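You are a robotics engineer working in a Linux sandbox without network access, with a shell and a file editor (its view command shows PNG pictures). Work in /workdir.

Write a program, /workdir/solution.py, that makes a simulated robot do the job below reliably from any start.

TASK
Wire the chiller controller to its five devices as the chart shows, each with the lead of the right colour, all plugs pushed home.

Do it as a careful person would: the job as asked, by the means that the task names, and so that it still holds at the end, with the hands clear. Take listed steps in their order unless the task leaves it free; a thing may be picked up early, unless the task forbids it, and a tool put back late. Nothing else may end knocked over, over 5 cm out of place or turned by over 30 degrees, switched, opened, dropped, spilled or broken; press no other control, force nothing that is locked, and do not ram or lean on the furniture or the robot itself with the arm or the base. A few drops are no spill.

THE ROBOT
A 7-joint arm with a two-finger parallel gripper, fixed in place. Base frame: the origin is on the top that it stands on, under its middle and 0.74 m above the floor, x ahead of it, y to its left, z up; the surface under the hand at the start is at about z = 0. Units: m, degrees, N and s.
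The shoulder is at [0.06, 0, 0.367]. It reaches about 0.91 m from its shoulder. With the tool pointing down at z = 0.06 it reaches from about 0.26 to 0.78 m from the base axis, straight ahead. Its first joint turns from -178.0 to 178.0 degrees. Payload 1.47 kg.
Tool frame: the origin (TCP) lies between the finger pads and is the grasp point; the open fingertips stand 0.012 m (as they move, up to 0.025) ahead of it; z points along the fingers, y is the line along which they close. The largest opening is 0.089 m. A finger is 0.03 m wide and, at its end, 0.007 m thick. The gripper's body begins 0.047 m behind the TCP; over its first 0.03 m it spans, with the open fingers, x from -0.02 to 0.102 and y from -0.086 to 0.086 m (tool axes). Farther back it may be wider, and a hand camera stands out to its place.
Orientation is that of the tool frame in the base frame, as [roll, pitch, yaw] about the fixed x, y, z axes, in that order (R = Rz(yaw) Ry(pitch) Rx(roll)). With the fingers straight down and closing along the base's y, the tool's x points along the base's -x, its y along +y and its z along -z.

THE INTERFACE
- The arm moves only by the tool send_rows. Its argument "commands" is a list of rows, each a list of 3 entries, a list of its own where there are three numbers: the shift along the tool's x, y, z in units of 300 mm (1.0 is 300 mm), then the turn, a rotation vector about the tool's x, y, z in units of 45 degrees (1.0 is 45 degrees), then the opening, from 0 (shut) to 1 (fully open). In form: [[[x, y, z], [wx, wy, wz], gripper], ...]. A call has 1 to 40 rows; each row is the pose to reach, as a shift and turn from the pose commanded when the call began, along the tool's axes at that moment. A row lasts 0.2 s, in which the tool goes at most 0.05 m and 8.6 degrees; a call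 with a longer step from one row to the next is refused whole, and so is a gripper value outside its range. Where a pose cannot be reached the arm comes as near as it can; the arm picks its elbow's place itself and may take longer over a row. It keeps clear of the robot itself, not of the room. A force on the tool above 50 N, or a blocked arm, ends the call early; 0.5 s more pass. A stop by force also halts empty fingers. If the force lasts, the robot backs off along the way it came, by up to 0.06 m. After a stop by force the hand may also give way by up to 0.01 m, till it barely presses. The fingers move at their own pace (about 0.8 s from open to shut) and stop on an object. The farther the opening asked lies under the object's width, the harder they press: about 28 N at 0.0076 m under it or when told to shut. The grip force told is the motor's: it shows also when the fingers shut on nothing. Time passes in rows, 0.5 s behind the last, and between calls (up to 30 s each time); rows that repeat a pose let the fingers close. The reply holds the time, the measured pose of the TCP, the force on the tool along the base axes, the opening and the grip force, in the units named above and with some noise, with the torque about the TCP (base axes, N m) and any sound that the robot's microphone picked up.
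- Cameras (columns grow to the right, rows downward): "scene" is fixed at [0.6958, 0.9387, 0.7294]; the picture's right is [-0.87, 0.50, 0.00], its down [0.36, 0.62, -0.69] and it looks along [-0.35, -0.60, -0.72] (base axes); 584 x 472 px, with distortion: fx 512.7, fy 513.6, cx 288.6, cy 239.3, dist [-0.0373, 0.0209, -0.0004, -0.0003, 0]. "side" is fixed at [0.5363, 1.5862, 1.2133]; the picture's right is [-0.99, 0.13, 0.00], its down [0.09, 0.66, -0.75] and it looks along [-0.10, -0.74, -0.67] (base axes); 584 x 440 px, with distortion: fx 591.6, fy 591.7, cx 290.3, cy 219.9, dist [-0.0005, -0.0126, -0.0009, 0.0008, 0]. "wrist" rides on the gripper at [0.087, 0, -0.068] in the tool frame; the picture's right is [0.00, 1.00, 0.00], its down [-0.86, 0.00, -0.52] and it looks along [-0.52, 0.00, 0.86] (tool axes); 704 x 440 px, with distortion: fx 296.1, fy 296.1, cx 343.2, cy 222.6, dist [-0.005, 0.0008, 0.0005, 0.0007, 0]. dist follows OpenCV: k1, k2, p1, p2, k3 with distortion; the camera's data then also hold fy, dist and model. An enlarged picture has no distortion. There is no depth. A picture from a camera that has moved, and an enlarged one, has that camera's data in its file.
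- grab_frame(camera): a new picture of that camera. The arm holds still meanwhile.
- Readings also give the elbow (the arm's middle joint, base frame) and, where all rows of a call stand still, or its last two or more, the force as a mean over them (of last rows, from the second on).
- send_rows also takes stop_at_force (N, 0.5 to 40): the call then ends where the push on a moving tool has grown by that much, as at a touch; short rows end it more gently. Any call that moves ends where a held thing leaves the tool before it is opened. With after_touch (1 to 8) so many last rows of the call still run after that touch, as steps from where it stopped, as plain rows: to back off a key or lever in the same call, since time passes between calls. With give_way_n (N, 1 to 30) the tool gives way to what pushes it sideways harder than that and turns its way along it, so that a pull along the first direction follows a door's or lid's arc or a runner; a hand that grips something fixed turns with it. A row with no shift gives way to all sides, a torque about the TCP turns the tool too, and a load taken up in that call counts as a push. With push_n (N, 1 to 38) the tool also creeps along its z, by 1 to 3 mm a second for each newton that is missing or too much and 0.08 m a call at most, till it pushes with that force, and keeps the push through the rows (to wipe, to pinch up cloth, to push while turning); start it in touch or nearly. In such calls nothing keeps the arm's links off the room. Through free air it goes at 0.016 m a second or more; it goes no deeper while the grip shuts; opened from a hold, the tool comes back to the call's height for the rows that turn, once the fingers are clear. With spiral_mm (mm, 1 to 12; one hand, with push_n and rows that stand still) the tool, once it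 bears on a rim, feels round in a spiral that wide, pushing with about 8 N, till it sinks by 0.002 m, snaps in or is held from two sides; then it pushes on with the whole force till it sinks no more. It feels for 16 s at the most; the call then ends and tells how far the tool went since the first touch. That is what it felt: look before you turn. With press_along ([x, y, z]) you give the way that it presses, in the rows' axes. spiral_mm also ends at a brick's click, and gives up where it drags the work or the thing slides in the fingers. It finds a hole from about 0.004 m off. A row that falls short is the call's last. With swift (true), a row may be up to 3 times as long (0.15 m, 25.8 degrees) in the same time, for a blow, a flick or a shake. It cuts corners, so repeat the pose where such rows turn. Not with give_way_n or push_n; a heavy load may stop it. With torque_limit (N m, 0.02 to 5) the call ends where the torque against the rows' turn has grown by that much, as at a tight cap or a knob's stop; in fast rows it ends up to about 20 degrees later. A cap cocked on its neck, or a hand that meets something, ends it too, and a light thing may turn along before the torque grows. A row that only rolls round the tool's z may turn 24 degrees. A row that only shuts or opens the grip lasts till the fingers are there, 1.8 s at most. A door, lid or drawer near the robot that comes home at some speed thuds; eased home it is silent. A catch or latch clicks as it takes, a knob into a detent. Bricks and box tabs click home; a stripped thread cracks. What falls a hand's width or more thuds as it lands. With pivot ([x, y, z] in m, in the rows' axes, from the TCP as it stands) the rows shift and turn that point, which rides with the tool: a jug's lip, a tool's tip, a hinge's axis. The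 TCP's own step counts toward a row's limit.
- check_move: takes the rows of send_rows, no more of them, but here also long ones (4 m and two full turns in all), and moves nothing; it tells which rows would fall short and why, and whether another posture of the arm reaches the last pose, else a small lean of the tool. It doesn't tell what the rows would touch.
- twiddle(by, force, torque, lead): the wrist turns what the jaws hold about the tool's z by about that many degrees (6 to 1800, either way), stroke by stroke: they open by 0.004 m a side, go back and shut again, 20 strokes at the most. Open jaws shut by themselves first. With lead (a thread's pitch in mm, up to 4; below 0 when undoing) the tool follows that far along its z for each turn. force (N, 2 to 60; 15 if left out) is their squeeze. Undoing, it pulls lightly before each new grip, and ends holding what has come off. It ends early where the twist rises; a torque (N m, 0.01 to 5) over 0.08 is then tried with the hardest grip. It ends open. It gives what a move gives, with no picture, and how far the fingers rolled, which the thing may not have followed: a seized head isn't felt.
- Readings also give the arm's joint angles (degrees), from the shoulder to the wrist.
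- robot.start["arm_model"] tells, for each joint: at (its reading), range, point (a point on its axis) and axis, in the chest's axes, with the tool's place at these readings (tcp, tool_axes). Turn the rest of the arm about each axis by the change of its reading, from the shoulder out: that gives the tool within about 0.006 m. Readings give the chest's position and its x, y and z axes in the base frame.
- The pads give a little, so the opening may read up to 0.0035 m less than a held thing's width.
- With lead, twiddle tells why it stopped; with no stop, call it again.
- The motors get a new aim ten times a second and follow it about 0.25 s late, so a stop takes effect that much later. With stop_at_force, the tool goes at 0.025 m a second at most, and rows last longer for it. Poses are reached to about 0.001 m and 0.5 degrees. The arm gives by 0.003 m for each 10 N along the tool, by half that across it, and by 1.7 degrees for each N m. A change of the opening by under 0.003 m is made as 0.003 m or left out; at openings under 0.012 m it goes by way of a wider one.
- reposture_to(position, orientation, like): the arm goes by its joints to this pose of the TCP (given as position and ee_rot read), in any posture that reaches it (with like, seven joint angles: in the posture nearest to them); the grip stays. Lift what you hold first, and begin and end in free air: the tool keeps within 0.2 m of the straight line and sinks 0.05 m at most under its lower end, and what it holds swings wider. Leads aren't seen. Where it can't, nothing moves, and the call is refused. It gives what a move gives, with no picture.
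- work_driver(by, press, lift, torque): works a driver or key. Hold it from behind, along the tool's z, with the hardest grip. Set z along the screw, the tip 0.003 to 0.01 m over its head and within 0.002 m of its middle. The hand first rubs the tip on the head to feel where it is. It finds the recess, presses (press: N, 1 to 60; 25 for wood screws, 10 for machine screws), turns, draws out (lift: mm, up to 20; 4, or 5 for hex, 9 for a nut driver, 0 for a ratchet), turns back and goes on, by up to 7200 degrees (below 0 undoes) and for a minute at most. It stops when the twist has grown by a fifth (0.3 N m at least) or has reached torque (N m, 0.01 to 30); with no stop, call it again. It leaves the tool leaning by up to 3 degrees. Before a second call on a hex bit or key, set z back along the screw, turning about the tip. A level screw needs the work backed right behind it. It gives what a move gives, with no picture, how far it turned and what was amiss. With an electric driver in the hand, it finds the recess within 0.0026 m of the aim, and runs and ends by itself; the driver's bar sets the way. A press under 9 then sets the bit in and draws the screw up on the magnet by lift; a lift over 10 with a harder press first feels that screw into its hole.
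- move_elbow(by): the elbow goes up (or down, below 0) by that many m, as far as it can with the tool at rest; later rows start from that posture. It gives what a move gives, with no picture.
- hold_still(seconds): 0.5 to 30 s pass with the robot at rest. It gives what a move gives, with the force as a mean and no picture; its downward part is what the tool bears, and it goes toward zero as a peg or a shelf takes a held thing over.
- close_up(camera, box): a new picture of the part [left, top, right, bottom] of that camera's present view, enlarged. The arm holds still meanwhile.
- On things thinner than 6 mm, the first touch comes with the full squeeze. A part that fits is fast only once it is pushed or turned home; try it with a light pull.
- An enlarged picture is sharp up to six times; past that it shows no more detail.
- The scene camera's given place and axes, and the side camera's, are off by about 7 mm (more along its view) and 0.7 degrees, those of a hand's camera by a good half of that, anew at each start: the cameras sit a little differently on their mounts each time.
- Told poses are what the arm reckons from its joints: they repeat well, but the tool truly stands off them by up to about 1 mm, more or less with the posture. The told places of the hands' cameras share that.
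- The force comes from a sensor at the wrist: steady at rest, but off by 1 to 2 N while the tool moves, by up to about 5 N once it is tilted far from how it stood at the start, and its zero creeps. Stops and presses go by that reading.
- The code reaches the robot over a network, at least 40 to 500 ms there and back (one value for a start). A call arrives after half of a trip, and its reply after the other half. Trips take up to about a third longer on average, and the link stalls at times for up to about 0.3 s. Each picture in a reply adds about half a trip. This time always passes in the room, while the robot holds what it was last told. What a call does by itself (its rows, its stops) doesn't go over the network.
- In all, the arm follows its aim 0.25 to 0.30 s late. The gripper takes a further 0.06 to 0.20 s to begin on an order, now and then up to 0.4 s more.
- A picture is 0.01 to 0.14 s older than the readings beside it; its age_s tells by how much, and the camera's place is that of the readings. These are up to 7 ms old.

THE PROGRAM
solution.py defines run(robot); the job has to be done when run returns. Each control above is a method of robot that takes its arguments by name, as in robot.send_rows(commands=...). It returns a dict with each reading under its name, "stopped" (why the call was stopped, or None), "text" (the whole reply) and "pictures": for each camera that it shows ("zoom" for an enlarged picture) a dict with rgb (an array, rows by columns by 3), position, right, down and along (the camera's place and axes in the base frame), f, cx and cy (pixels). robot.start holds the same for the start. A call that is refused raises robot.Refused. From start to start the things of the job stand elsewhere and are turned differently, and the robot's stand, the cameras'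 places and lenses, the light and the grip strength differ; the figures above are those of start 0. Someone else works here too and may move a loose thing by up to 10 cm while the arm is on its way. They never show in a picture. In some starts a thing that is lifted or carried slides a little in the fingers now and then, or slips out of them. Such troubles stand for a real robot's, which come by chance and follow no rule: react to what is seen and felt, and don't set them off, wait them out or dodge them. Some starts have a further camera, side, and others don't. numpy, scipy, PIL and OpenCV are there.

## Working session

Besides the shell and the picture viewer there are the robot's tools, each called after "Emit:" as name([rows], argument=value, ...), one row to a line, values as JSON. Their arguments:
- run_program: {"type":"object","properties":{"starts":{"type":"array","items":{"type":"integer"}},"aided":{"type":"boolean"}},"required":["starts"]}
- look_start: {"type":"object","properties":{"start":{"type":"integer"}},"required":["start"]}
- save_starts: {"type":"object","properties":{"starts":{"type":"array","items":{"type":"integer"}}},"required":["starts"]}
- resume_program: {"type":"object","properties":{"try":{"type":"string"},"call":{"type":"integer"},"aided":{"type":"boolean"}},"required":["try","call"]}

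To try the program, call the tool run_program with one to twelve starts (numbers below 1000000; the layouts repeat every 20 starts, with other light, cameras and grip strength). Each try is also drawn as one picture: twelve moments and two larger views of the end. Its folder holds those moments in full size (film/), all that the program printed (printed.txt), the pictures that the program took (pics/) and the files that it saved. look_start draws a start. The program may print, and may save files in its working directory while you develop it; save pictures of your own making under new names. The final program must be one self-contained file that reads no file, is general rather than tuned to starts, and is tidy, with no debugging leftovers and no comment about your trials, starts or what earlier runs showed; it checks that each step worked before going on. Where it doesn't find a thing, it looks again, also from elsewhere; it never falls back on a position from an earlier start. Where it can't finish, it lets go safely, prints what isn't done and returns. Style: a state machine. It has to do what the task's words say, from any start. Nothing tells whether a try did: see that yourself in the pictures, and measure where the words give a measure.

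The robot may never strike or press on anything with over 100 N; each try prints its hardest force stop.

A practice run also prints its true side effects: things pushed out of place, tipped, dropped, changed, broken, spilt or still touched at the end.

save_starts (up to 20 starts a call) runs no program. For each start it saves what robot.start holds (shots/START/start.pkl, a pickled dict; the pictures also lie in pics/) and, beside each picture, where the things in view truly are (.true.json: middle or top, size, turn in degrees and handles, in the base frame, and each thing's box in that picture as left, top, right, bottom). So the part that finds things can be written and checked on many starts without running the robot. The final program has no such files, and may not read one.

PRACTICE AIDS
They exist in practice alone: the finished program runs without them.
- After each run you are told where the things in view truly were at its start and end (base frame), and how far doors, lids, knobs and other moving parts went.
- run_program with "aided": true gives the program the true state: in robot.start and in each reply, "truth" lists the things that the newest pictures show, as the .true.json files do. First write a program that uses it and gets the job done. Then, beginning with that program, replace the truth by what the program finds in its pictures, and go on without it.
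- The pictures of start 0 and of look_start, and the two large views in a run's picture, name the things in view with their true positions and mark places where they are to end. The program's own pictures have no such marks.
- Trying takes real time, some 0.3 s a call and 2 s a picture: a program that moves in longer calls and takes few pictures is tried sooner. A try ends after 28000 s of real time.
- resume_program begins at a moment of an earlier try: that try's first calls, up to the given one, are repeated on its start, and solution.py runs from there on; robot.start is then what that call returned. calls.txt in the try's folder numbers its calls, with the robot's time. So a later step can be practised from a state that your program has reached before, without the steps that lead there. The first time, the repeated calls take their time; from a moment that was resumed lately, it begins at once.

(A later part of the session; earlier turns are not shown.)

View /workdir/tmp/m.png

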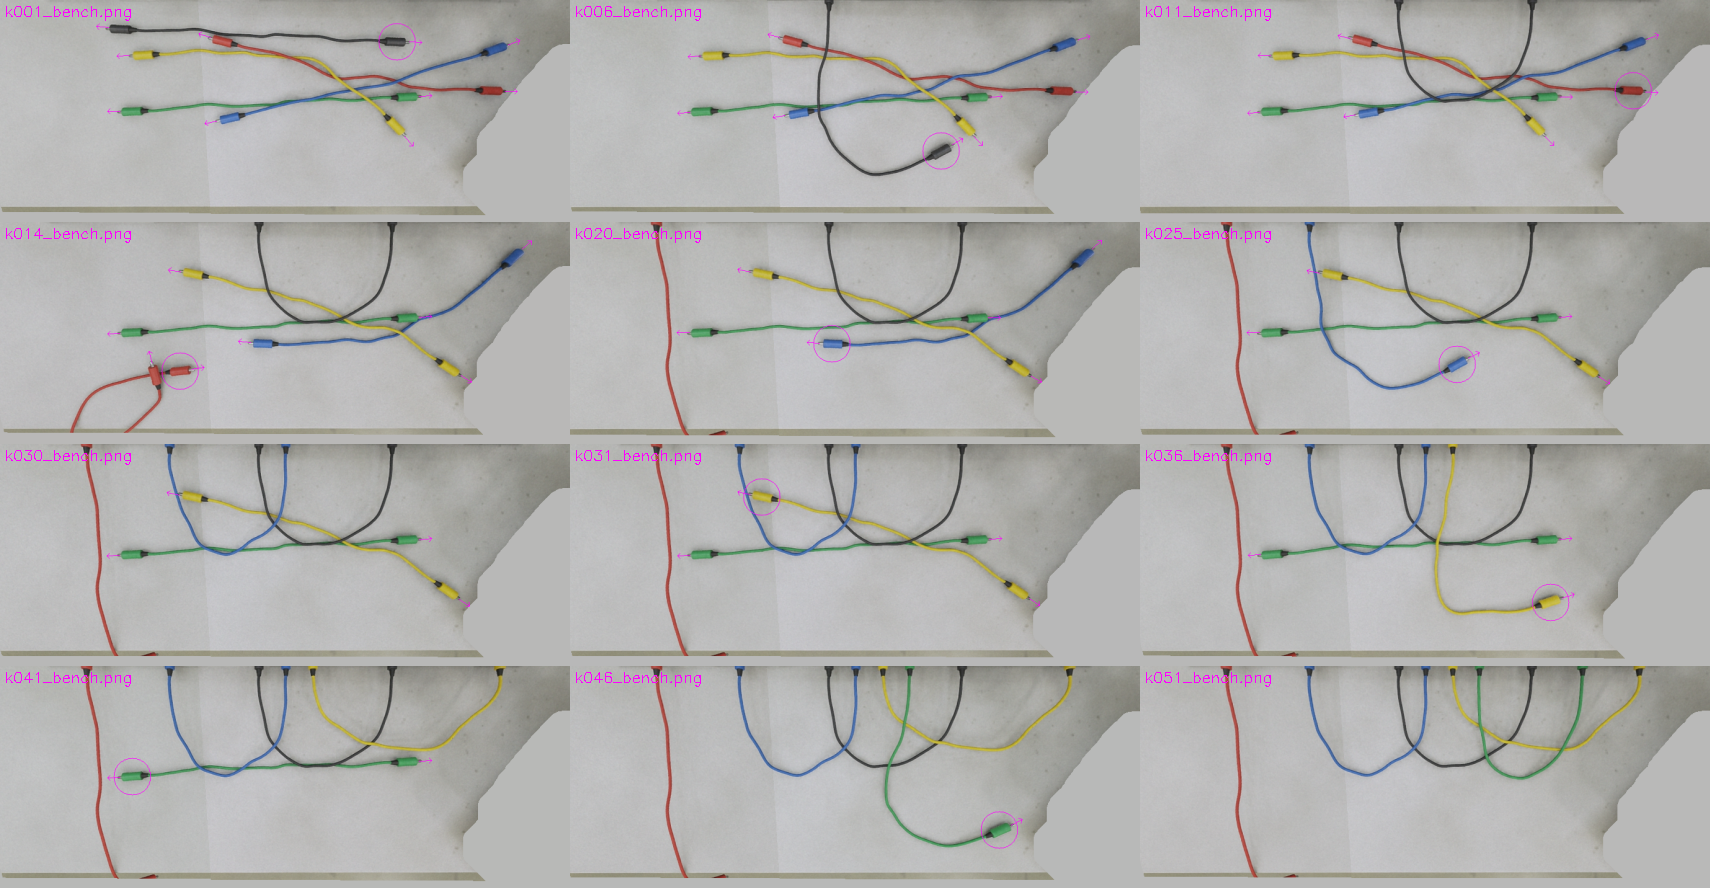

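```bash
cd /workdir; wc -l dev/*.py; cat dev/p1_base.py
```

```text
   19 dev/ba0.py
   43 dev/ba1.py
   17 dev/dl.py
   18 dev/e1.py
   11 dev/e2.py
   24 dev/e3.py
   13 dev/e4.py
   46 dev/e5.py
   17 dev/e6.py
   40 dev/e7.py
   78 dev/explib.py
   18 dev/geo.py
   15 dev/ih.py
   13 dev/kin.py
   17 dev/mont.py
  229 dev/p1_base.py
  151 dev/p2_see.py
  246 dev/p3_leads.py
  118 dev/p4_plan.py
  370 dev/p5_job.py
   57 dev/rig0.py
   23 dev/t1.py
   12 dev/t2.py
   10 dev/t3.py
    6 dev/t4.py
   22 dev/top0.py
   58 dev/wrap.py
 1691 total
"""Wire the chiller controller to its five devices as the chart shows."""
import cv2
import numpy as np
from scipy.optimize import least_squares, minimize
from scipy.sparse.csgraph import dijkstra
from scipy.spatial.distance import cdist
from scipy.spatial.transform import Rotation

UP = np.array([0.0, 0.0, 1.0])

# The unit, in its own frame: origin on the bench under port 3, x towards port 5, y into the panel, z up.
PORTS = {"1": -0.08, "2": -0.04, "3": 0.0, "4": 0.04, "5": 0.08}
DEVICES = {"PUMP": -0.295, "FLOW": -0.172, "TEMP": 0.158, "VALVE": 0.233, "FAN": 0.318}
SOCKETS = {**PORTS, **DEVICES}
SOCKET_Z, CONTROLLER_TOP, DEVICE_TOP = 0.04, 0.074, 0.065
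HOLE_RADIUS, RING_RADIUS = 0.0033, 0.00365

# The leads. Places on a plug are measured along it from the middle of its body, towards the pin.
COLOURS = ("red", "black", "blue", "yellow", "green")
BODY_HALF, BODY_RADIUS, PIN_TIP, BOOT_END, CORD_RADIUS = 0.015, 0.007, 0.025, -0.025, 0.0025
CORD_LENGTH = 0.39

# The hand.
FULL_OPENING, FINGER_TIP, FINGER_HALF, FINGER_THICK = 0.089, 0.025, 0.015, 0.007


class Trouble(Exception):
    """A step did not work."""


def unit(v):
    return np.asarray(v, float) / np.linalg.norm(v)


def direction(degrees):
    return np.array([np.cos(np.radians(degrees)), np.sin(np.radians(degrees)), 0.0])


def bearing(v):
    return np.degrees(np.arctan2(v[1], v[0]))


def wrap(degrees):
    return (degrees + 180.0) % 360.0 - 180.0


def turn(axis, degrees):
    return Rotation.from_rotvec(np.asarray(axis) * np.radians(degrees)).as_matrix()


def tool_axes(heading, lean=0.0, roll=0.0):
    """Fingers down, with the camera behind them as seen along `heading`; they lean ahead and roll about it."""
    ahead = direction(heading)
    side = np.cross(UP, ahead)
    return turn(ahead, roll) @ turn(side, -lean) @ np.column_stack([-ahead, side, -UP])


class Frame:
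    """A level frame, given by its origin and yaw in the base frame."""

    def __init__(self, origin=(0.0, 0.0, 0.0), yaw=0.0):
        self.origin, self.yaw = np.array(origin, float), float(yaw)
        self.axes = turn(UP, yaw)

    def to_base(self, points):
        return np.asarray(points) @ self.axes.T + self.origin

    def from_base(self, points):
        return (np.asarray(points) - self.origin) @ self.axes


# ---------------------------------------------------------------------------------------------- the arm

class Kinematics:
    """Forward and inverse kinematics from the arm model that the robot tells."""

    def __init__(self, start):
        model = start["arm_model"]
        chest, axes = np.array(start["chest position"]), np.array(start["chest axes"]).T
        self.at, self.limits = np.array(model["at"]), np.array(model["range"])
        self.points = np.array(model["point"]) @ axes.T + chest
        self.axes = np.array([unit(a) for a in np.array(model["axis"]) @ axes.T])
        self.cross = [np.cross(np.eye(3), a) for a in self.axes]
        self.tcp, self.tool = axes @ model["tcp"] + chest, axes @ np.array(model["tool_axes"]).T
        self.shoulder = self.points[0]

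    def forward(self, joints):
        """The tool's place and axes, and each joint's point and axis."""
        rot, shift, points, axes = np.eye(3), np.zeros(3), [], []
        for angle, point, axis, k in zip(np.radians(joints - self.at), self.points, self.axes, self.cross):
            points.append(rot @ point + shift)
            axes.append(rot @ axis)
            rot = rot @ (np.eye(3) + np.sin(angle) * k + (1 - np.cos(angle)) * k @ k)
            shift = points[-1] - rot @ point
        return rot @ self.tcp + shift, rot @ self.tool, np.array(points), np.array(axes)

    def solve(self, place, axes, side=None):
        """Joint angles for a pose, with the elbow high and room at the joints' ends; None if there are none.

        `side` (1 or -1) names the end of the last joint's range to use where the pose lies near both.
        """
        azimuth = bearing(place - self.shoulder)
        roll = wrap(azimuth - bearing(-axes[:, 0]) - 180.0)
        if side and roll * side < -120.0:
            roll += 360.0 * side
        joints = np.array([azimuth, 20.0, 0.0, 120.0, 0.0, 45.0, np.clip(roll, -160.0, 160.0)])
        low, high = self.limits.T
        for step in range(70):
            tcp, tool, points, spins = self.forward(joints)
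            error = np.r_[place - tcp, 0.3 * Rotation.from_matrix(axes @ tool.T).as_rotvec()]
            jacobian = np.vstack([np.cross(spins, tcp - points).T, 0.3 * spins.T])
            inverse = jacobian.T @ np.linalg.inv(jacobian @ jacobian.T + 1e-4 * np.eye(6))
            wish = np.maximum(low + 15 - joints, 0) - np.maximum(joints - high + 15, 0)
            wish[3], wish[2] = 0.0, wish[2] - 0.05 * joints[2]
            change = np.degrees(inverse @ error)
            if step < 60:
                change += (np.eye(7) - inverse @ jacobian) @ wish
            joints = np.clip(joints + change * min(1.0, 15.0 / (np.abs(change).max() + 1e-9)), low + 4, high - 4)
        return joints if np.linalg.norm(error) < 5e-4 else None


class Hand:
    """Moves the tool and takes pictures. All poses are in `frame`."""

    def __init__(self, robot):
        self.robot, self.reply = robot, robot.start
        self.kinematics = Kinematics(robot.start)
        self.frame = Frame()
        self.mount = np.zeros(6)
        self.opening = robot.start["grip_width"]
        self.aim = None

    @property
    def place(self):
        return self.frame.from_base(self.reply["position"])

    @property
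    def axes(self):
        return self.frame.axes.T @ Rotation.from_euler("xyz", self.reply["ee_rot"], degrees=True).as_matrix()

    @property
    def force(self):
        return self.frame.axes.T @ self.reply.get("mean force", self.reply["wrist_force"])

    @property
    def width(self):
        return self.reply["grip_width"]

    @property
    def joints(self):
        return np.array(self.reply["joint angles"])

    @property
    def shoulder(self):
        return self.frame.from_base(self.kinematics.shoulder)

    def joints_for(self, place, axes, side=None):
        return self.kinematics.solve(self.frame.to_base(place), self.frame.axes @ axes, side)

    def pose_at(self, joints):
        place, axes, _, _ = self.kinematics.forward(joints)
        return self.frame.from_base(place), self.frame.axes.T @ axes

    def call(self, control, aim=None, **arguments):
        """Runs a control and notes the pose that it left commanded. Returns why it was stopped, or None."""
        try:
            self.reply = getattr(self.robot, control)(**arguments)
        except self.robot.Refused as refusal:
            raise Trouble(f"{control} was refused: {refusal}") from refusal
        arrived = aim is not None and not self.reply["stopped"] and np.linalg.norm(aim[0] - self.place) < 0.002
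        self.aim = (self.frame.to_base(aim[0]), self.frame.axes @ aim[1]) if arrived else None
        return self.reply["stopped"]

    def commanded(self):
        if self.aim is None:
            return self.place, self.axes
        return self.frame.from_base(self.aim[0]), self.frame.axes.T @ self.aim[1]

    def row(self, shift=(0.0, 0.0, 0.0), spin=(0.0, 0.0, 0.0)):
        return [[float(v) / 0.3 for v in shift], [float(v) / 45.0 for v in spin],
                float(np.clip(self.opening / FULL_OPENING, 0.0, 1.0))]

    def move(self, place, axes=None, step=0.03, rest=1, **options):
        """A straight move. Returns why it was stopped, or None."""
        start, start_axes = self.commanded()
        axes = start_axes if axes is None else axes
        shift = start_axes.T @ (place - start)
        spin = Rotation.from_matrix(start_axes.T @ axes).as_rotvec(degrees=True)
        count = int(min(36, max(1, np.ceil(np.linalg.norm(shift) / step), np.ceil(np.linalg.norm(spin) / 7.5))))
        rows = [self.row(shift * k / count, spin * k / count) for k in range(1, count + 1)]
        return self.call("send_rows", (np.asarray(place), axes), commands=rows + rows[-1:] * rest, **options)

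    def swing(self, place, axes, side=None):
        """A move by the joints, into a posture with the elbow high. Returns why it was stopped, or None."""
        joints = self.joints_for(place, axes, side)
        if joints is None:
            raise Trouble("a pose is out of reach")
        angles = Rotation.from_matrix(self.frame.axes @ axes).as_euler("xyz", degrees=True)
        return self.call("reposture_to", (np.asarray(place), axes), position=self.frame.to_base(place).tolist(),
                         orientation=angles.tolist(), like=joints.tolist())

    def grip(self, opening):
        self.opening = opening
        self.call("send_rows", self.commanded(), commands=[self.row()] * 2)

    def press(self, way, force, rows=10):
        """Creeps along `way` until the tool pushes with `force`. Returns whether something snapped in."""
        self.call("send_rows", commands=[self.row()] * rows, push_n=float(np.clip(force, 1.0, 38.0)),
                  press_along=(self.axes.T @ way).tolist())
        return "snap" in self.reply["text"]

    def look(self, box=None, camera="wrist"):
        """A picture, or an enlarged part of one, from the hand at rest."""
        if box is None:
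            picture = self.robot.grab_frame(camera=camera)["pictures"][camera]
        else:
            picture = self.robot.close_up(camera=camera, box=[int(round(v)) for v in box])["pictures"]["zoom"]
        return View(picture, self.frame, self.mount if camera == "wrist" else None)

    def look_at(self, point, radius):
        """An enlarged picture from the hand camera that shows all within `radius` of a point."""
        start = self.robot.start
        was = Rotation.from_euler("xyz", start["ee_rot"], degrees=True).as_matrix()
        view = View(start["pictures"]["wrist"], Frame(), self.mount)
        point = was @ self.axes.T @ (point - self.place) + start["position"]
        half = view.size / view.size[1] * radius * view.focal[0] / ((point - view.place) @ view.axes[:, 2])
        half = np.minimum(half, view.size / 2)
        middle = np.clip(view.project(point), half, view.size - half)
        return self.look(np.r_[middle - half, middle + half])
```

```bash
cd /workdir; cat dev/p2_see.py
```

```text
# --------------------------------------------------------------------------------------------- pictures

class View:
    """A picture with its camera, placed in a frame. `mount` corrects the camera's told place and axes."""

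    def __init__(self, picture, frame, mount=None):
        self.picture, self.rgb = picture, np.ascontiguousarray(picture["rgb"])
        self.place = frame.from_base(picture["position"])
        self.axes = frame.axes.T @ np.column_stack([picture["right"], picture["down"], picture["along"]])
        if mount is not None:
            self.place = self.place + self.axes @ mount[:3]
            self.axes = self.axes @ Rotation.from_rotvec(mount[3:]).as_matrix()
        self.focal = np.array([picture["f"], picture.get("fy", picture["f"])])
        self.centre = np.array([picture["cx"], picture["cy"]])
        self.size = np.array(self.rgb.shape[1::-1])

    def project(self, points):
        seen = (np.asarray(points) - self.place) @ self.axes
        depth = np.maximum(seen[..., 2], 1e-3)
        x, y = np.clip(seen[..., 0] / depth, -3, 3), np.clip(seen[..., 1] / depth, -3, 3)
        if "dist" in self.picture:
            k1, k2, p1, p2, _ = self.picture["dist"]
            r = np.minimum(x * x + y * y, 2.5)
            gain = 1 + k1 * r + k2 * r * r
            x, y = x * gain + 2 * p1 * x * y + p2 * (r + 2 * x * x), y * gain + p1 * (r + 2 * y * y) + 2 * p2 * x * y
        return np.stack([x, y], -1) * self.focal + self.centre

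    def shows(self, points, margin=0):
        pixels = self.project(points)
        return np.all((pixels >= margin) & (pixels <= self.size - 1 - margin), -1)

    def sample(self, image, points):
        """The values of `image` (the picture, or something made from it) at a grid of points."""
        pixels = self.project(points).astype(np.float32)
        return cv2.remap(image, pixels[..., 0], pixels[..., 1], cv2.INTER_LINEAR, borderMode=cv2.BORDER_REPLICATE)

    def grey(self, blur=0.0):
        grey = self.rgb.astype(np.float32).mean(2)
        return cv2.GaussianBlur(grey, (0, 0), blur) if blur else grey


def grid(origin, across, xs, down, ys):
    return np.asarray(origin) + xs[None, :, None] * np.asarray(across) + ys[:, None, None] * np.asarray(down)


def correlate(image, template, floor):
    """Normalised correlation in which patches with less contrast than `floor` score low."""
    template = ((template - template.mean()) / template.std()).astype(np.float32)
    rows, cols = template.shape

    def mean(a):
        return cv2.blur(a, (cols, rows), anchor=(0, 0))[:a.shape[0] - rows + 1, :a.shape[1] - cols + 1]

    variance = np.maximum(mean(image * image) - mean(image) ** 2, 0)
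    return cv2.matchTemplate(image, template, cv2.TM_CCORR) / template.size / np.sqrt(variance + floor ** 2)


def refine(cost, first, steps, tolerance=0.02):
    """Minimises `cost` near `first`; `steps` gives the scale of each number."""
    first, steps = np.asarray(first, float), np.asarray(steps, float)
    simplex = np.vstack([np.zeros(len(first)), np.eye(len(first))])
    result = minimize(lambda q: cost(first + q * steps), simplex[0], method="Nelder-Mead",
                      options={"initial_simplex": simplex, "xatol": tolerance, "fatol": 1.0, "maxfev": 600})
    return first + result.x * steps, result.fun


def unit_top(step):
    """Points on the top faces of the controller and the terminal boxes, and their brightness (nan: elsewhere)."""
    x, y = np.meshgrid(np.arange(-0.35, 0.35, step), np.arange(0.002, 0.104, step))
    z, shade = np.full(x.shape, CONTROLLER_TOP), np.where(np.abs(x) < 0.104, 1.0, np.nan)
    shade[(np.abs(x + 0.038) < 0.049) & (np.abs(y - 0.0605) < 0.0175)] = 0.0  # display
    shade[(np.abs(x) < 0.085) & (np.abs(y - 0.093) < 0.005)] = 0.65  # name
    for at in (0.034, 0.056, 0.078):
        shade[np.hypot(x - at, y - 0.061) < 0.0078] = 0.3  # keys
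    for at in PORTS.values():
        shade[(np.abs(x - at) < 0.007) & (np.abs(y - 0.016) < 0.011)] = 0.5  # port numbers
    for at in DEVICES.values():
        box = (np.abs(x - at) < 0.027) & (y < 0.034)
        shade[box], z[box] = 0.1, DEVICE_TOP
        shade[(np.abs(x - at) < 0.023) & (np.abs(y - 0.017) < 0.013)] = 0.85  # labels
    return np.dstack([x, y, z]), shade


def find_unit(view):
    """The unit's frame as a picture in the base frame shows it, and how well it matches (0 to 1)."""
    grey, step = view.grey(1.0), 0.005
    points, shade = unit_top(step)
    columns = np.abs(points[0, :, 0]) < 0.104
    template, corner = np.nan_to_num(shade[:, columns]), points[0, columns][0]
    span, guesses = np.arange(-1.1, 1.1, step), []
    for yaw in range(0, 360, 6):
        plane = grid(CONTROLLER_TOP * UP, direction(yaw), span, direction(yaw + 90), span)
        _, score, _, (i, j) = cv2.minMaxLoc(correlate(view.sample(grey, plane) * view.shows(plane), template, 12))
        guesses.append((score, *(plane[j, i] - turn(UP, yaw) @ corner)[:2], yaw))
    points, shade = unit_top(0.002)
    points, shade = points[~np.isnan(shade)], shade[~np.isnan(shade)]

    def mismatch(q):
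        seen = view.sample(grey, Frame((q[0], q[1], 0), q[2]).to_base(points)[None])[0]
        return -np.mean((seen - seen.mean()) * (shade - shade.mean())) / shade.std() / np.hypot(seen.std(), 5)

    fits = [refine(mismatch, guess[1:], (0.005, 0.005, 2.5)) for guess in sorted(guesses)[-5:]]
    (x, y, yaw), cost = min(fits, key=lambda fit: fit[1])
    return Frame((x, y, 0), yaw), -cost


def socket_place(name):
    return np.array([SOCKETS[name], 0.0, SOCKET_Z])


def socket_scores(view, name, reach):
    """How well an empty socket matches on the panel around its expected place: the scores and their points."""
    step, half = 0.0002, 27
    near = np.arange(-half, half + 1) * step
    radius = np.hypot(near[None], near[:, None])
    if name in PORTS:
        template = np.clip((radius - HOLE_RADIUS) / 0.0004 + 0.5, 0, 1)
    else:
        template = np.exp(-((radius - RING_RADIUS) / 0.0004) ** 2)
    span = np.arange(-half - round(reach / step), half + round(reach / step) + 1) * step
    plane = grid(socket_place(name), (1, 0, 0), span, -UP, span)
    scores = correlate(view.sample(view.grey(), plane), template, 2.0)
    plane = plane[half:-half, half:-half]
    return scores * view.shows(plane, 12), plane


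def find_socket(view, name, reach):
    """Where the picture shows an empty socket on the panel, or None."""
    scores, plane = socket_scores(view, name, reach)
    _, best, _, (i, j) = cv2.minMaxLoc(scores)
    if best < (0.85 if name in PORTS else 0.55) or min(i, j) == 0 or max(i, j) == len(scores) - 1:
        return None
    weights = np.maximum(scores[j - 1:j + 2, i - 1:i + 2] - 0.9 * best, 0)
    return np.tensordot(weights, plane[j - 1:j + 2, i - 1:i + 2], 2) / weights.sum()


def fit_mount(sightings, frame, mount):
    """The unit's frame and the hand camera's mount that agree best with (picture, socket, pixel) sightings."""
    def errors(q):
        trial, out = Frame(q[:3], q[3]), []
        for picture, name, pixel in sightings:
            view, place = View(picture, trial, q[4:]), socket_place(name)
            out.append((view.project(place) - pixel) / view.focal * np.linalg.norm(place - view.place) / 0.0002)
        return np.concatenate(out + [q[2:3] / 0.002, q[4:7] / 0.004, q[7:] / 0.007])

    scale = np.r_[[0.001] * 3, 0.1, [0.001] * 6]
    fit = least_squares(errors, np.r_[frame.origin, frame.yaw, mount], x_scale=scale, loss="soft_l1", f_scale=2.0)
    misses = np.linalg.norm(fit.fun[:2 * len(sightings)].reshape(-1, 2), axis=1) * 0.0002
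    return Frame(fit.x[:3], fit.x[3]), fit.x[4:], float(np.median(misses))
```

```bash
cd /workdir; cat dev/p3_leads.py
```

```text
# ------------------------------------------------------------------------------------- seeing the leads

HUES = {"red": 3.0, "yellow": 52.0, "green": 138.0, "blue": 215.0}


def ramp(value, low, high):
    return np.clip((value - low) / (high - low), 0.0, 1.0)


def balanced(view):
    """The picture, scaled so that the bench is white."""
    rgb = view.rgb.astype(np.float32)
    pixels = rgb[::4, ::4].reshape(-1, 3)
    pixels = pixels[np.ptp(pixels, axis=1) < 0.25 * pixels.max(1) + 8]
    bright = pixels[pixels.sum(1) >= np.percentile(pixels.sum(1), 60)]
    return rgb / np.maximum(np.median(bright, 0), 1.0).astype(np.float32)


def tints(image):
    """For each bright colour, how far each pixel of a balanced picture has it (0 to 1)."""
    hue, saturation, value = cv2.split(cv2.cvtColor(image, cv2.COLOR_RGB2HSV))
    strength = ramp(saturation * value / (value + 0.08), 0.25, 0.45)
    return {colour: strength * ramp(np.abs(wrap(hue - at)), 30.0, 18.0) for colour, at in HUES.items()}


def darkness(image, tint, size):
    """How far each pixel is black against its surroundings within `size` pixels."""
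    grey = image.mean(2)
    around = cv2.morphologyEx(cv2.blur(grey, (3, 3)), cv2.MORPH_CLOSE, np.ones((size | 1, size | 1), np.uint8))
    return ramp(grey / np.maximum(around, 0.3), 0.72, 0.52) * (1 - np.clip(2 * sum(tint.values()), 0, 1))


class Plug:
    """A plug on the bench: the middle of its body, and the heading of its pin in degrees."""

    def __init__(self, colour, place, heading, score=0.0):
        self.colour, self.place, self.heading, self.score = colour, np.array(place), heading, score


def ring(along, radius, angles):
    """Points on a circle around a plug, in its own axes: along it, sideways, and towards the camera."""
    angles = np.radians(np.r_[angles, 180 - np.array(angles)])
    return np.column_stack([np.full(len(angles), along), radius * np.cos(angles), radius * np.sin(angles)])


def plug_edges(band):
    """Edges of a plug seen from behind and above: points just inside and just outside each."""
    def both(edge):
        return edge(-band), edge(band)

    return {
        "sides": both(lambda out: np.vstack([ring(a, 0.0068 + out, [0]) for a in np.linspace(-0.012, 0.012, 9)])),
        "front": both(lambda out: ring(0.0147 + out, 0.0066 + 0.7 * out, [35, 43, 51, 59, 67])),
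        "rear": both(lambda out: ring(-0.0148 - 0.7 * out, 0.0066 + out, [-20, -28, -36, -44])),
        "boot": both(lambda out: ring(-0.015 - 0.5 * (band + out), 0.0046 - out, [25, 40, 55, 70, 83])),
        "cord": both(lambda out: ring(-0.025 - 0.5 * (band - out), 0.0025 + 0.7 * out, [30, 55, 80]))}


class Sight:
    """A close picture, prepared for fitting the edges of a plug of one colour."""

    def __init__(self, view, colour):
        self.view = view
        image = balanced(view)
        tint = tints(image)
        light = np.log(image.max(2) + 0.01)
        if colour == "black":
            inside = ramp(light, 0.0, -1.2) * (1 - np.clip(2 * sum(tint.values()), 0, 1))
            self.layers = {"sides": inside, "front": inside, "rear": inside, "boot": 2 * light, "cord": 2 * light}
        else:
            self.layers = dict.fromkeys(("sides", "front", "rear", "boot", "cord"), tint[colour])

    def matcher(self, weights, band, near):
        """A function that scores plug poses, given as places and axes, by the contrast across their edges."""
        blur = 0.5 * band * self.view.focal[0] / np.linalg.norm(near - self.view.place)
        layers = {name: cv2.GaussianBlur(self.layers[name].astype(np.float32), (0, 0), blur) for name in weights}
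        edges = plug_edges(band)

        def scores(places, axes):
            sides = np.cross(self.view.place - places, axes)
            sides /= np.linalg.norm(sides, axis=1, keepdims=True)
            frames, total = np.stack([axes, sides, np.cross(axes, sides)], 1), 0.0
            for name, weight in weights.items():
                inner, outer = (self.view.sample(layers[name], places[:, None] + e @ frames) for e in edges[name])
                total = total + weight * np.clip(inner - outer, -1, 1).mean(1)
            return total

        return scores


def lattice(*spans):
    return np.stack(np.meshgrid(*spans), -1).reshape(-1, len(spans))


def fit_lying(view, plug):
    """The pose of a plug on the bench from a close picture and a rough pose."""
    sight, weights = Sight(view, plug.colour), {"sides": 0.5, "front": 0.3, "rear": 0.2}
    ahead, side = direction(plug.heading), direction(plug.heading + 90)

    def poses(q):
        angles = np.radians(q[:, 2:])
        return plug.place + q[:, :1] * ahead + q[:, 1:2] * side, np.cos(angles) * ahead + np.sin(angles) * side

    trials = lattice(np.linspace(-0.008, 0.008, 17), np.linspace(-0.004, 0.004, 9), np.linspace(-12, 12, 7))
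    best = trials[sight.matcher(weights, 0.0015, plug.place)(*poses(trials)).argmax()]
    scores = sight.matcher(weights, 0.0008, plug.place)
    best, cost = refine(lambda q: -scores(*poses(q[None]))[0], best, (0.0007, 0.0007, 2.0), 0.05)
    return Plug(plug.colour, poses(best[None])[0][0], wrap(plug.heading + best[2]), -cost)


class Hold:
    """How a plug sits in the fingers: its middle in the tool frame, and the lean of the tool that holds it level."""

    def __init__(self, x, z, lean, score=1.0):
        self.x, self.z, self.lean, self.score = x, z, lean, score
        self.place = np.array([x, 0.0, z])

    @property
    def firm(self):
        return -0.012 < self.x < 0.002 and self.z < 0.0262 and -8.0 < self.lean < 23.0


def fit_seated(view, colour, socket):
    """How far from the panel the middle of a plug in a socket is, and how well the picture shows one there."""
    weights = {"sides": 0.25, "boot": 0.25, "rear": 0.3, "cord": 0.2}
    scores = Sight(view, colour).matcher(weights, 0.0007, socket)
    shifts = lattice(np.linspace(-0.002, 0.002, 9), np.arange(-0.029, -0.012, 0.0003), (0.0,))
    seen = scores(socket + shifts, np.tile([0.0, 1.0, 0.0], (len(shifts), 1)))
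    return shifts[seen.argmax(), 1], seen.max()


def fit_held(view, hand, colour, expected, trust=0.008):
    """The hold that a picture from the hand camera shows. `trust` weighs the expected depth and lean."""
    weights = {"front": 0.35, "boot": 0.25, "rear": 0.25, "cord": 0.15}
    sight, place, axes = Sight(view, colour), hand.place, hand.axes

    def cost(q, scores):
        lean = np.radians(q[:, 3:])
        seen = scores(place + q[:, :3] @ axes.T, np.sin(lean) * axes[:, 2] - np.cos(lean) * axes[:, 0])
        doubt = ((q[:, 2] - expected.z) / 0.001) ** 2 + ((q[:, 3] - expected.lean) / 2.0) ** 2
        return trust * np.log1p(doubt) + 100 * np.maximum(q[:, 2] - 0.028, 0) - seen

    trials = lattice(np.arange(-0.014, 0.008, 0.0007), (0.0,), np.arange(0.012, 0.029, 0.0015),
                     expected.lean + np.arange(-30, 31, 2.0))
    coarse, fine = (sight.matcher(weights, band, place + axes @ expected.place) for band in (0.0009, 0.0005))
    fits = [refine(lambda q: cost(q[None], fine)[0], first, (0.0005, 0.0005, 0.001, 1.5), 0.05)
            for first in trials[np.argsort(cost(trials, coarse))[:4]]]
    (x, _, z, lean), least = min(fits, key=lambda fit: fit[1])
    return Hold(x, z, lean, -least)


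class Bench:
    """A map of the bench in front of the panel, in the unit's frame: where each colour of lead lies."""

    STEP = 0.001

    def __init__(self, views, box):
        """`box` is the part of the bench to map: (x0, y0, x1, y1)."""
        self.corner = np.array([box[0], box[1], 0.005])
        xs, ys = np.arange(0, box[2] - box[0], self.STEP), np.arange(0, box[3] - box[1], self.STEP)
        self.points = grid(self.corner, (1, 0, 0), xs, (0, 1, 0), ys)
        image, self.known = np.ones(self.points.shape, np.float32), np.zeros(self.points.shape[:2], bool)
        for view in views:
            fresh = view.shows(self.points, 2) & ~self.known
            pixel = np.linalg.norm(self.points.mean((0, 1)) - view.place) / view.focal[0]
            smooth = cv2.GaussianBlur(balanced(view), (0, 0), max(0.3, 0.35 * self.STEP / pixel))
            image[fresh] = view.sample(smooth, self.points)[fresh]
            self.known |= fresh
        self.image = image.copy()
        dim = (cv2.blur(image.mean(2), (3, 3)) < 0.55).astype(np.uint8)
        bulky = cv2.morphologyEx(dim, cv2.MORPH_OPEN, cv2.getStructuringElement(cv2.MORPH_ELLIPSE, (37, 37)))
        self.known &= cv2.dilate(bulky, np.ones((25, 25), np.uint8)) == 0
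        self.image[~self.known] = np.median(image[self.known], 0) if self.known.any() else 1.0
        self.maps = tints(self.image)
        self.maps["black"] = darkness(self.image, self.maps, 25)
        self.taken = sum(self.maps.values()) > 0.5
        disc = cv2.getStructuringElement(cv2.MORPH_ELLIPSE, (11, 11))
        self.thick = np.any([cv2.morphologyEx((layer > 0.5).astype(np.uint8), cv2.MORPH_OPEN, disc)
                             for layer in self.maps.values()], 0)

    def at(self, layer, points):
        pixels = ((np.asarray(points) - self.corner)[..., :2] / self.STEP).astype(np.float32).reshape(1, -1, 2)
        values = cv2.remap(layer.astype(np.float32), pixels[..., 0], pixels[..., 1], cv2.INTER_LINEAR)
        return values.reshape(np.shape(points)[:-1])

    def front_edge(self):
        """The y of the bench's front edge, or of the end of the map where that shows none."""
        middle = np.abs(self.points[0, :, 0]) < 0.2
        rows = np.median(self.image[:, middle], 1)
        ys, known = self.points[:, 0, 1], self.known[:, middle].mean(1) > 0.5
        steps = np.abs(rows[4:] - rows[:-4]).max(1) > 0.05
        return max(ys[known].min(), *ys[2:-2][steps & (ys[2:-2] < -0.28)], -1.0)

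    def cord(self, colour, start):
        """Points along a colour's cord, in order of their way from the one nearest to `start`, and those ways."""
        depth = cv2.distanceTransform((self.maps[colour] > 0.5).astype(np.uint8), cv2.DIST_L2, 3)
        smooth = cv2.GaussianBlur(depth, (0, 0), 1.0)
        points = self.points[(depth > 1.5) & (smooth > 0.93 * cv2.dilate(smooth, np.ones((3, 3), np.uint8)))]
        points = points[np.unique(np.round(points / 0.003), axis=0, return_index=True)[1]]
        if len(points) == 0:
            return points, np.zeros(0)
        apart = cdist(points, points)
        ways = dijkstra(apart * (apart < 0.025), indices=np.linalg.norm(points - start, axis=1).argmin())
        order = np.argsort(ways)[:np.isfinite(ways).sum()]
        return points[order], ways[order]

    def plugs(self, colour):
        """The plugs of a colour that lie on the bench, the clearest first."""
        own = self.maps[colour]
        solid = cv2.GaussianBlur(own, (0, 0), 4.0)
        peaks = np.argwhere((solid > 0.6) & (solid == cv2.dilate(solid, np.ones((9, 9), np.uint8))))
        found = []
        for j, i in sorted(peaks, key=lambda p: -solid[tuple(p)])[:40]:
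            if all(np.linalg.norm(self.points[j, i, :2] - p.place[:2]) > 0.012 for p in found if p.score > 0.6):
                found.append(self.plug_near(colour, self.points[j, i]))
        kept = []
        for plug in sorted(found, key=lambda p: -p.score):
            if plug.score > 0.62 and all(np.linalg.norm(plug.place - p.place) > 0.013 for p in kept):
                kept.append(plug)
        return kept

    def plug_near(self, colour, point):
        def patch(along, across):
            return np.array([(a, b, 0.0) for a in along for b in across]) / 1000

        body, boot = patch(range(-12, 13, 3), (-4.5, 0, 4.5)), patch((-19.5, -21, -22.5), (-1, 1))
        beside = np.vstack([patch(range(-12, 13, 4), (-11, 11)), patch((-21, -24), (-7, 7))])
        ahead = patch((19, 21, 23), (-5.5, 5.5))
        pin, cord = patch((28, 31), (-1.5, 0, 1.5)), patch((-29, -32), (-2, 0, 2))
        own, dark = self.maps[colour], self.maps["black"]

        def scores(poses):
            axes = Rotation.from_rotvec(np.radians(poses[:, 2:]) * UP).as_matrix()

            def mean(layer, part):
                return self.at(layer, np.einsum("nij,mj->nmi", axes, part) + poses[:, None] * (1, 1, 0)).mean(1)

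            return (0.8 * mean(own, body) - 0.5 * mean(own, beside) - 0.3 * mean(own, ahead)
                    + 0.12 * mean(dark, boot) + 0.1 * (mean(own, cord) - mean(own, pin)))

        poses = np.array([(*(point + shift * direction(h))[:2], h) for h in range(0, 360, 10)
                          for shift in np.arange(-0.009, 0.01, 0.003)])
        best, cost = refine(lambda q: -scores(q[None])[0], poses[scores(poses).argmax()], (0.002, 0.002, 6.0), 0.1)
        return Plug(colour, (best[0], best[1], BODY_RADIUS), wrap(best[2]), -cost)
```

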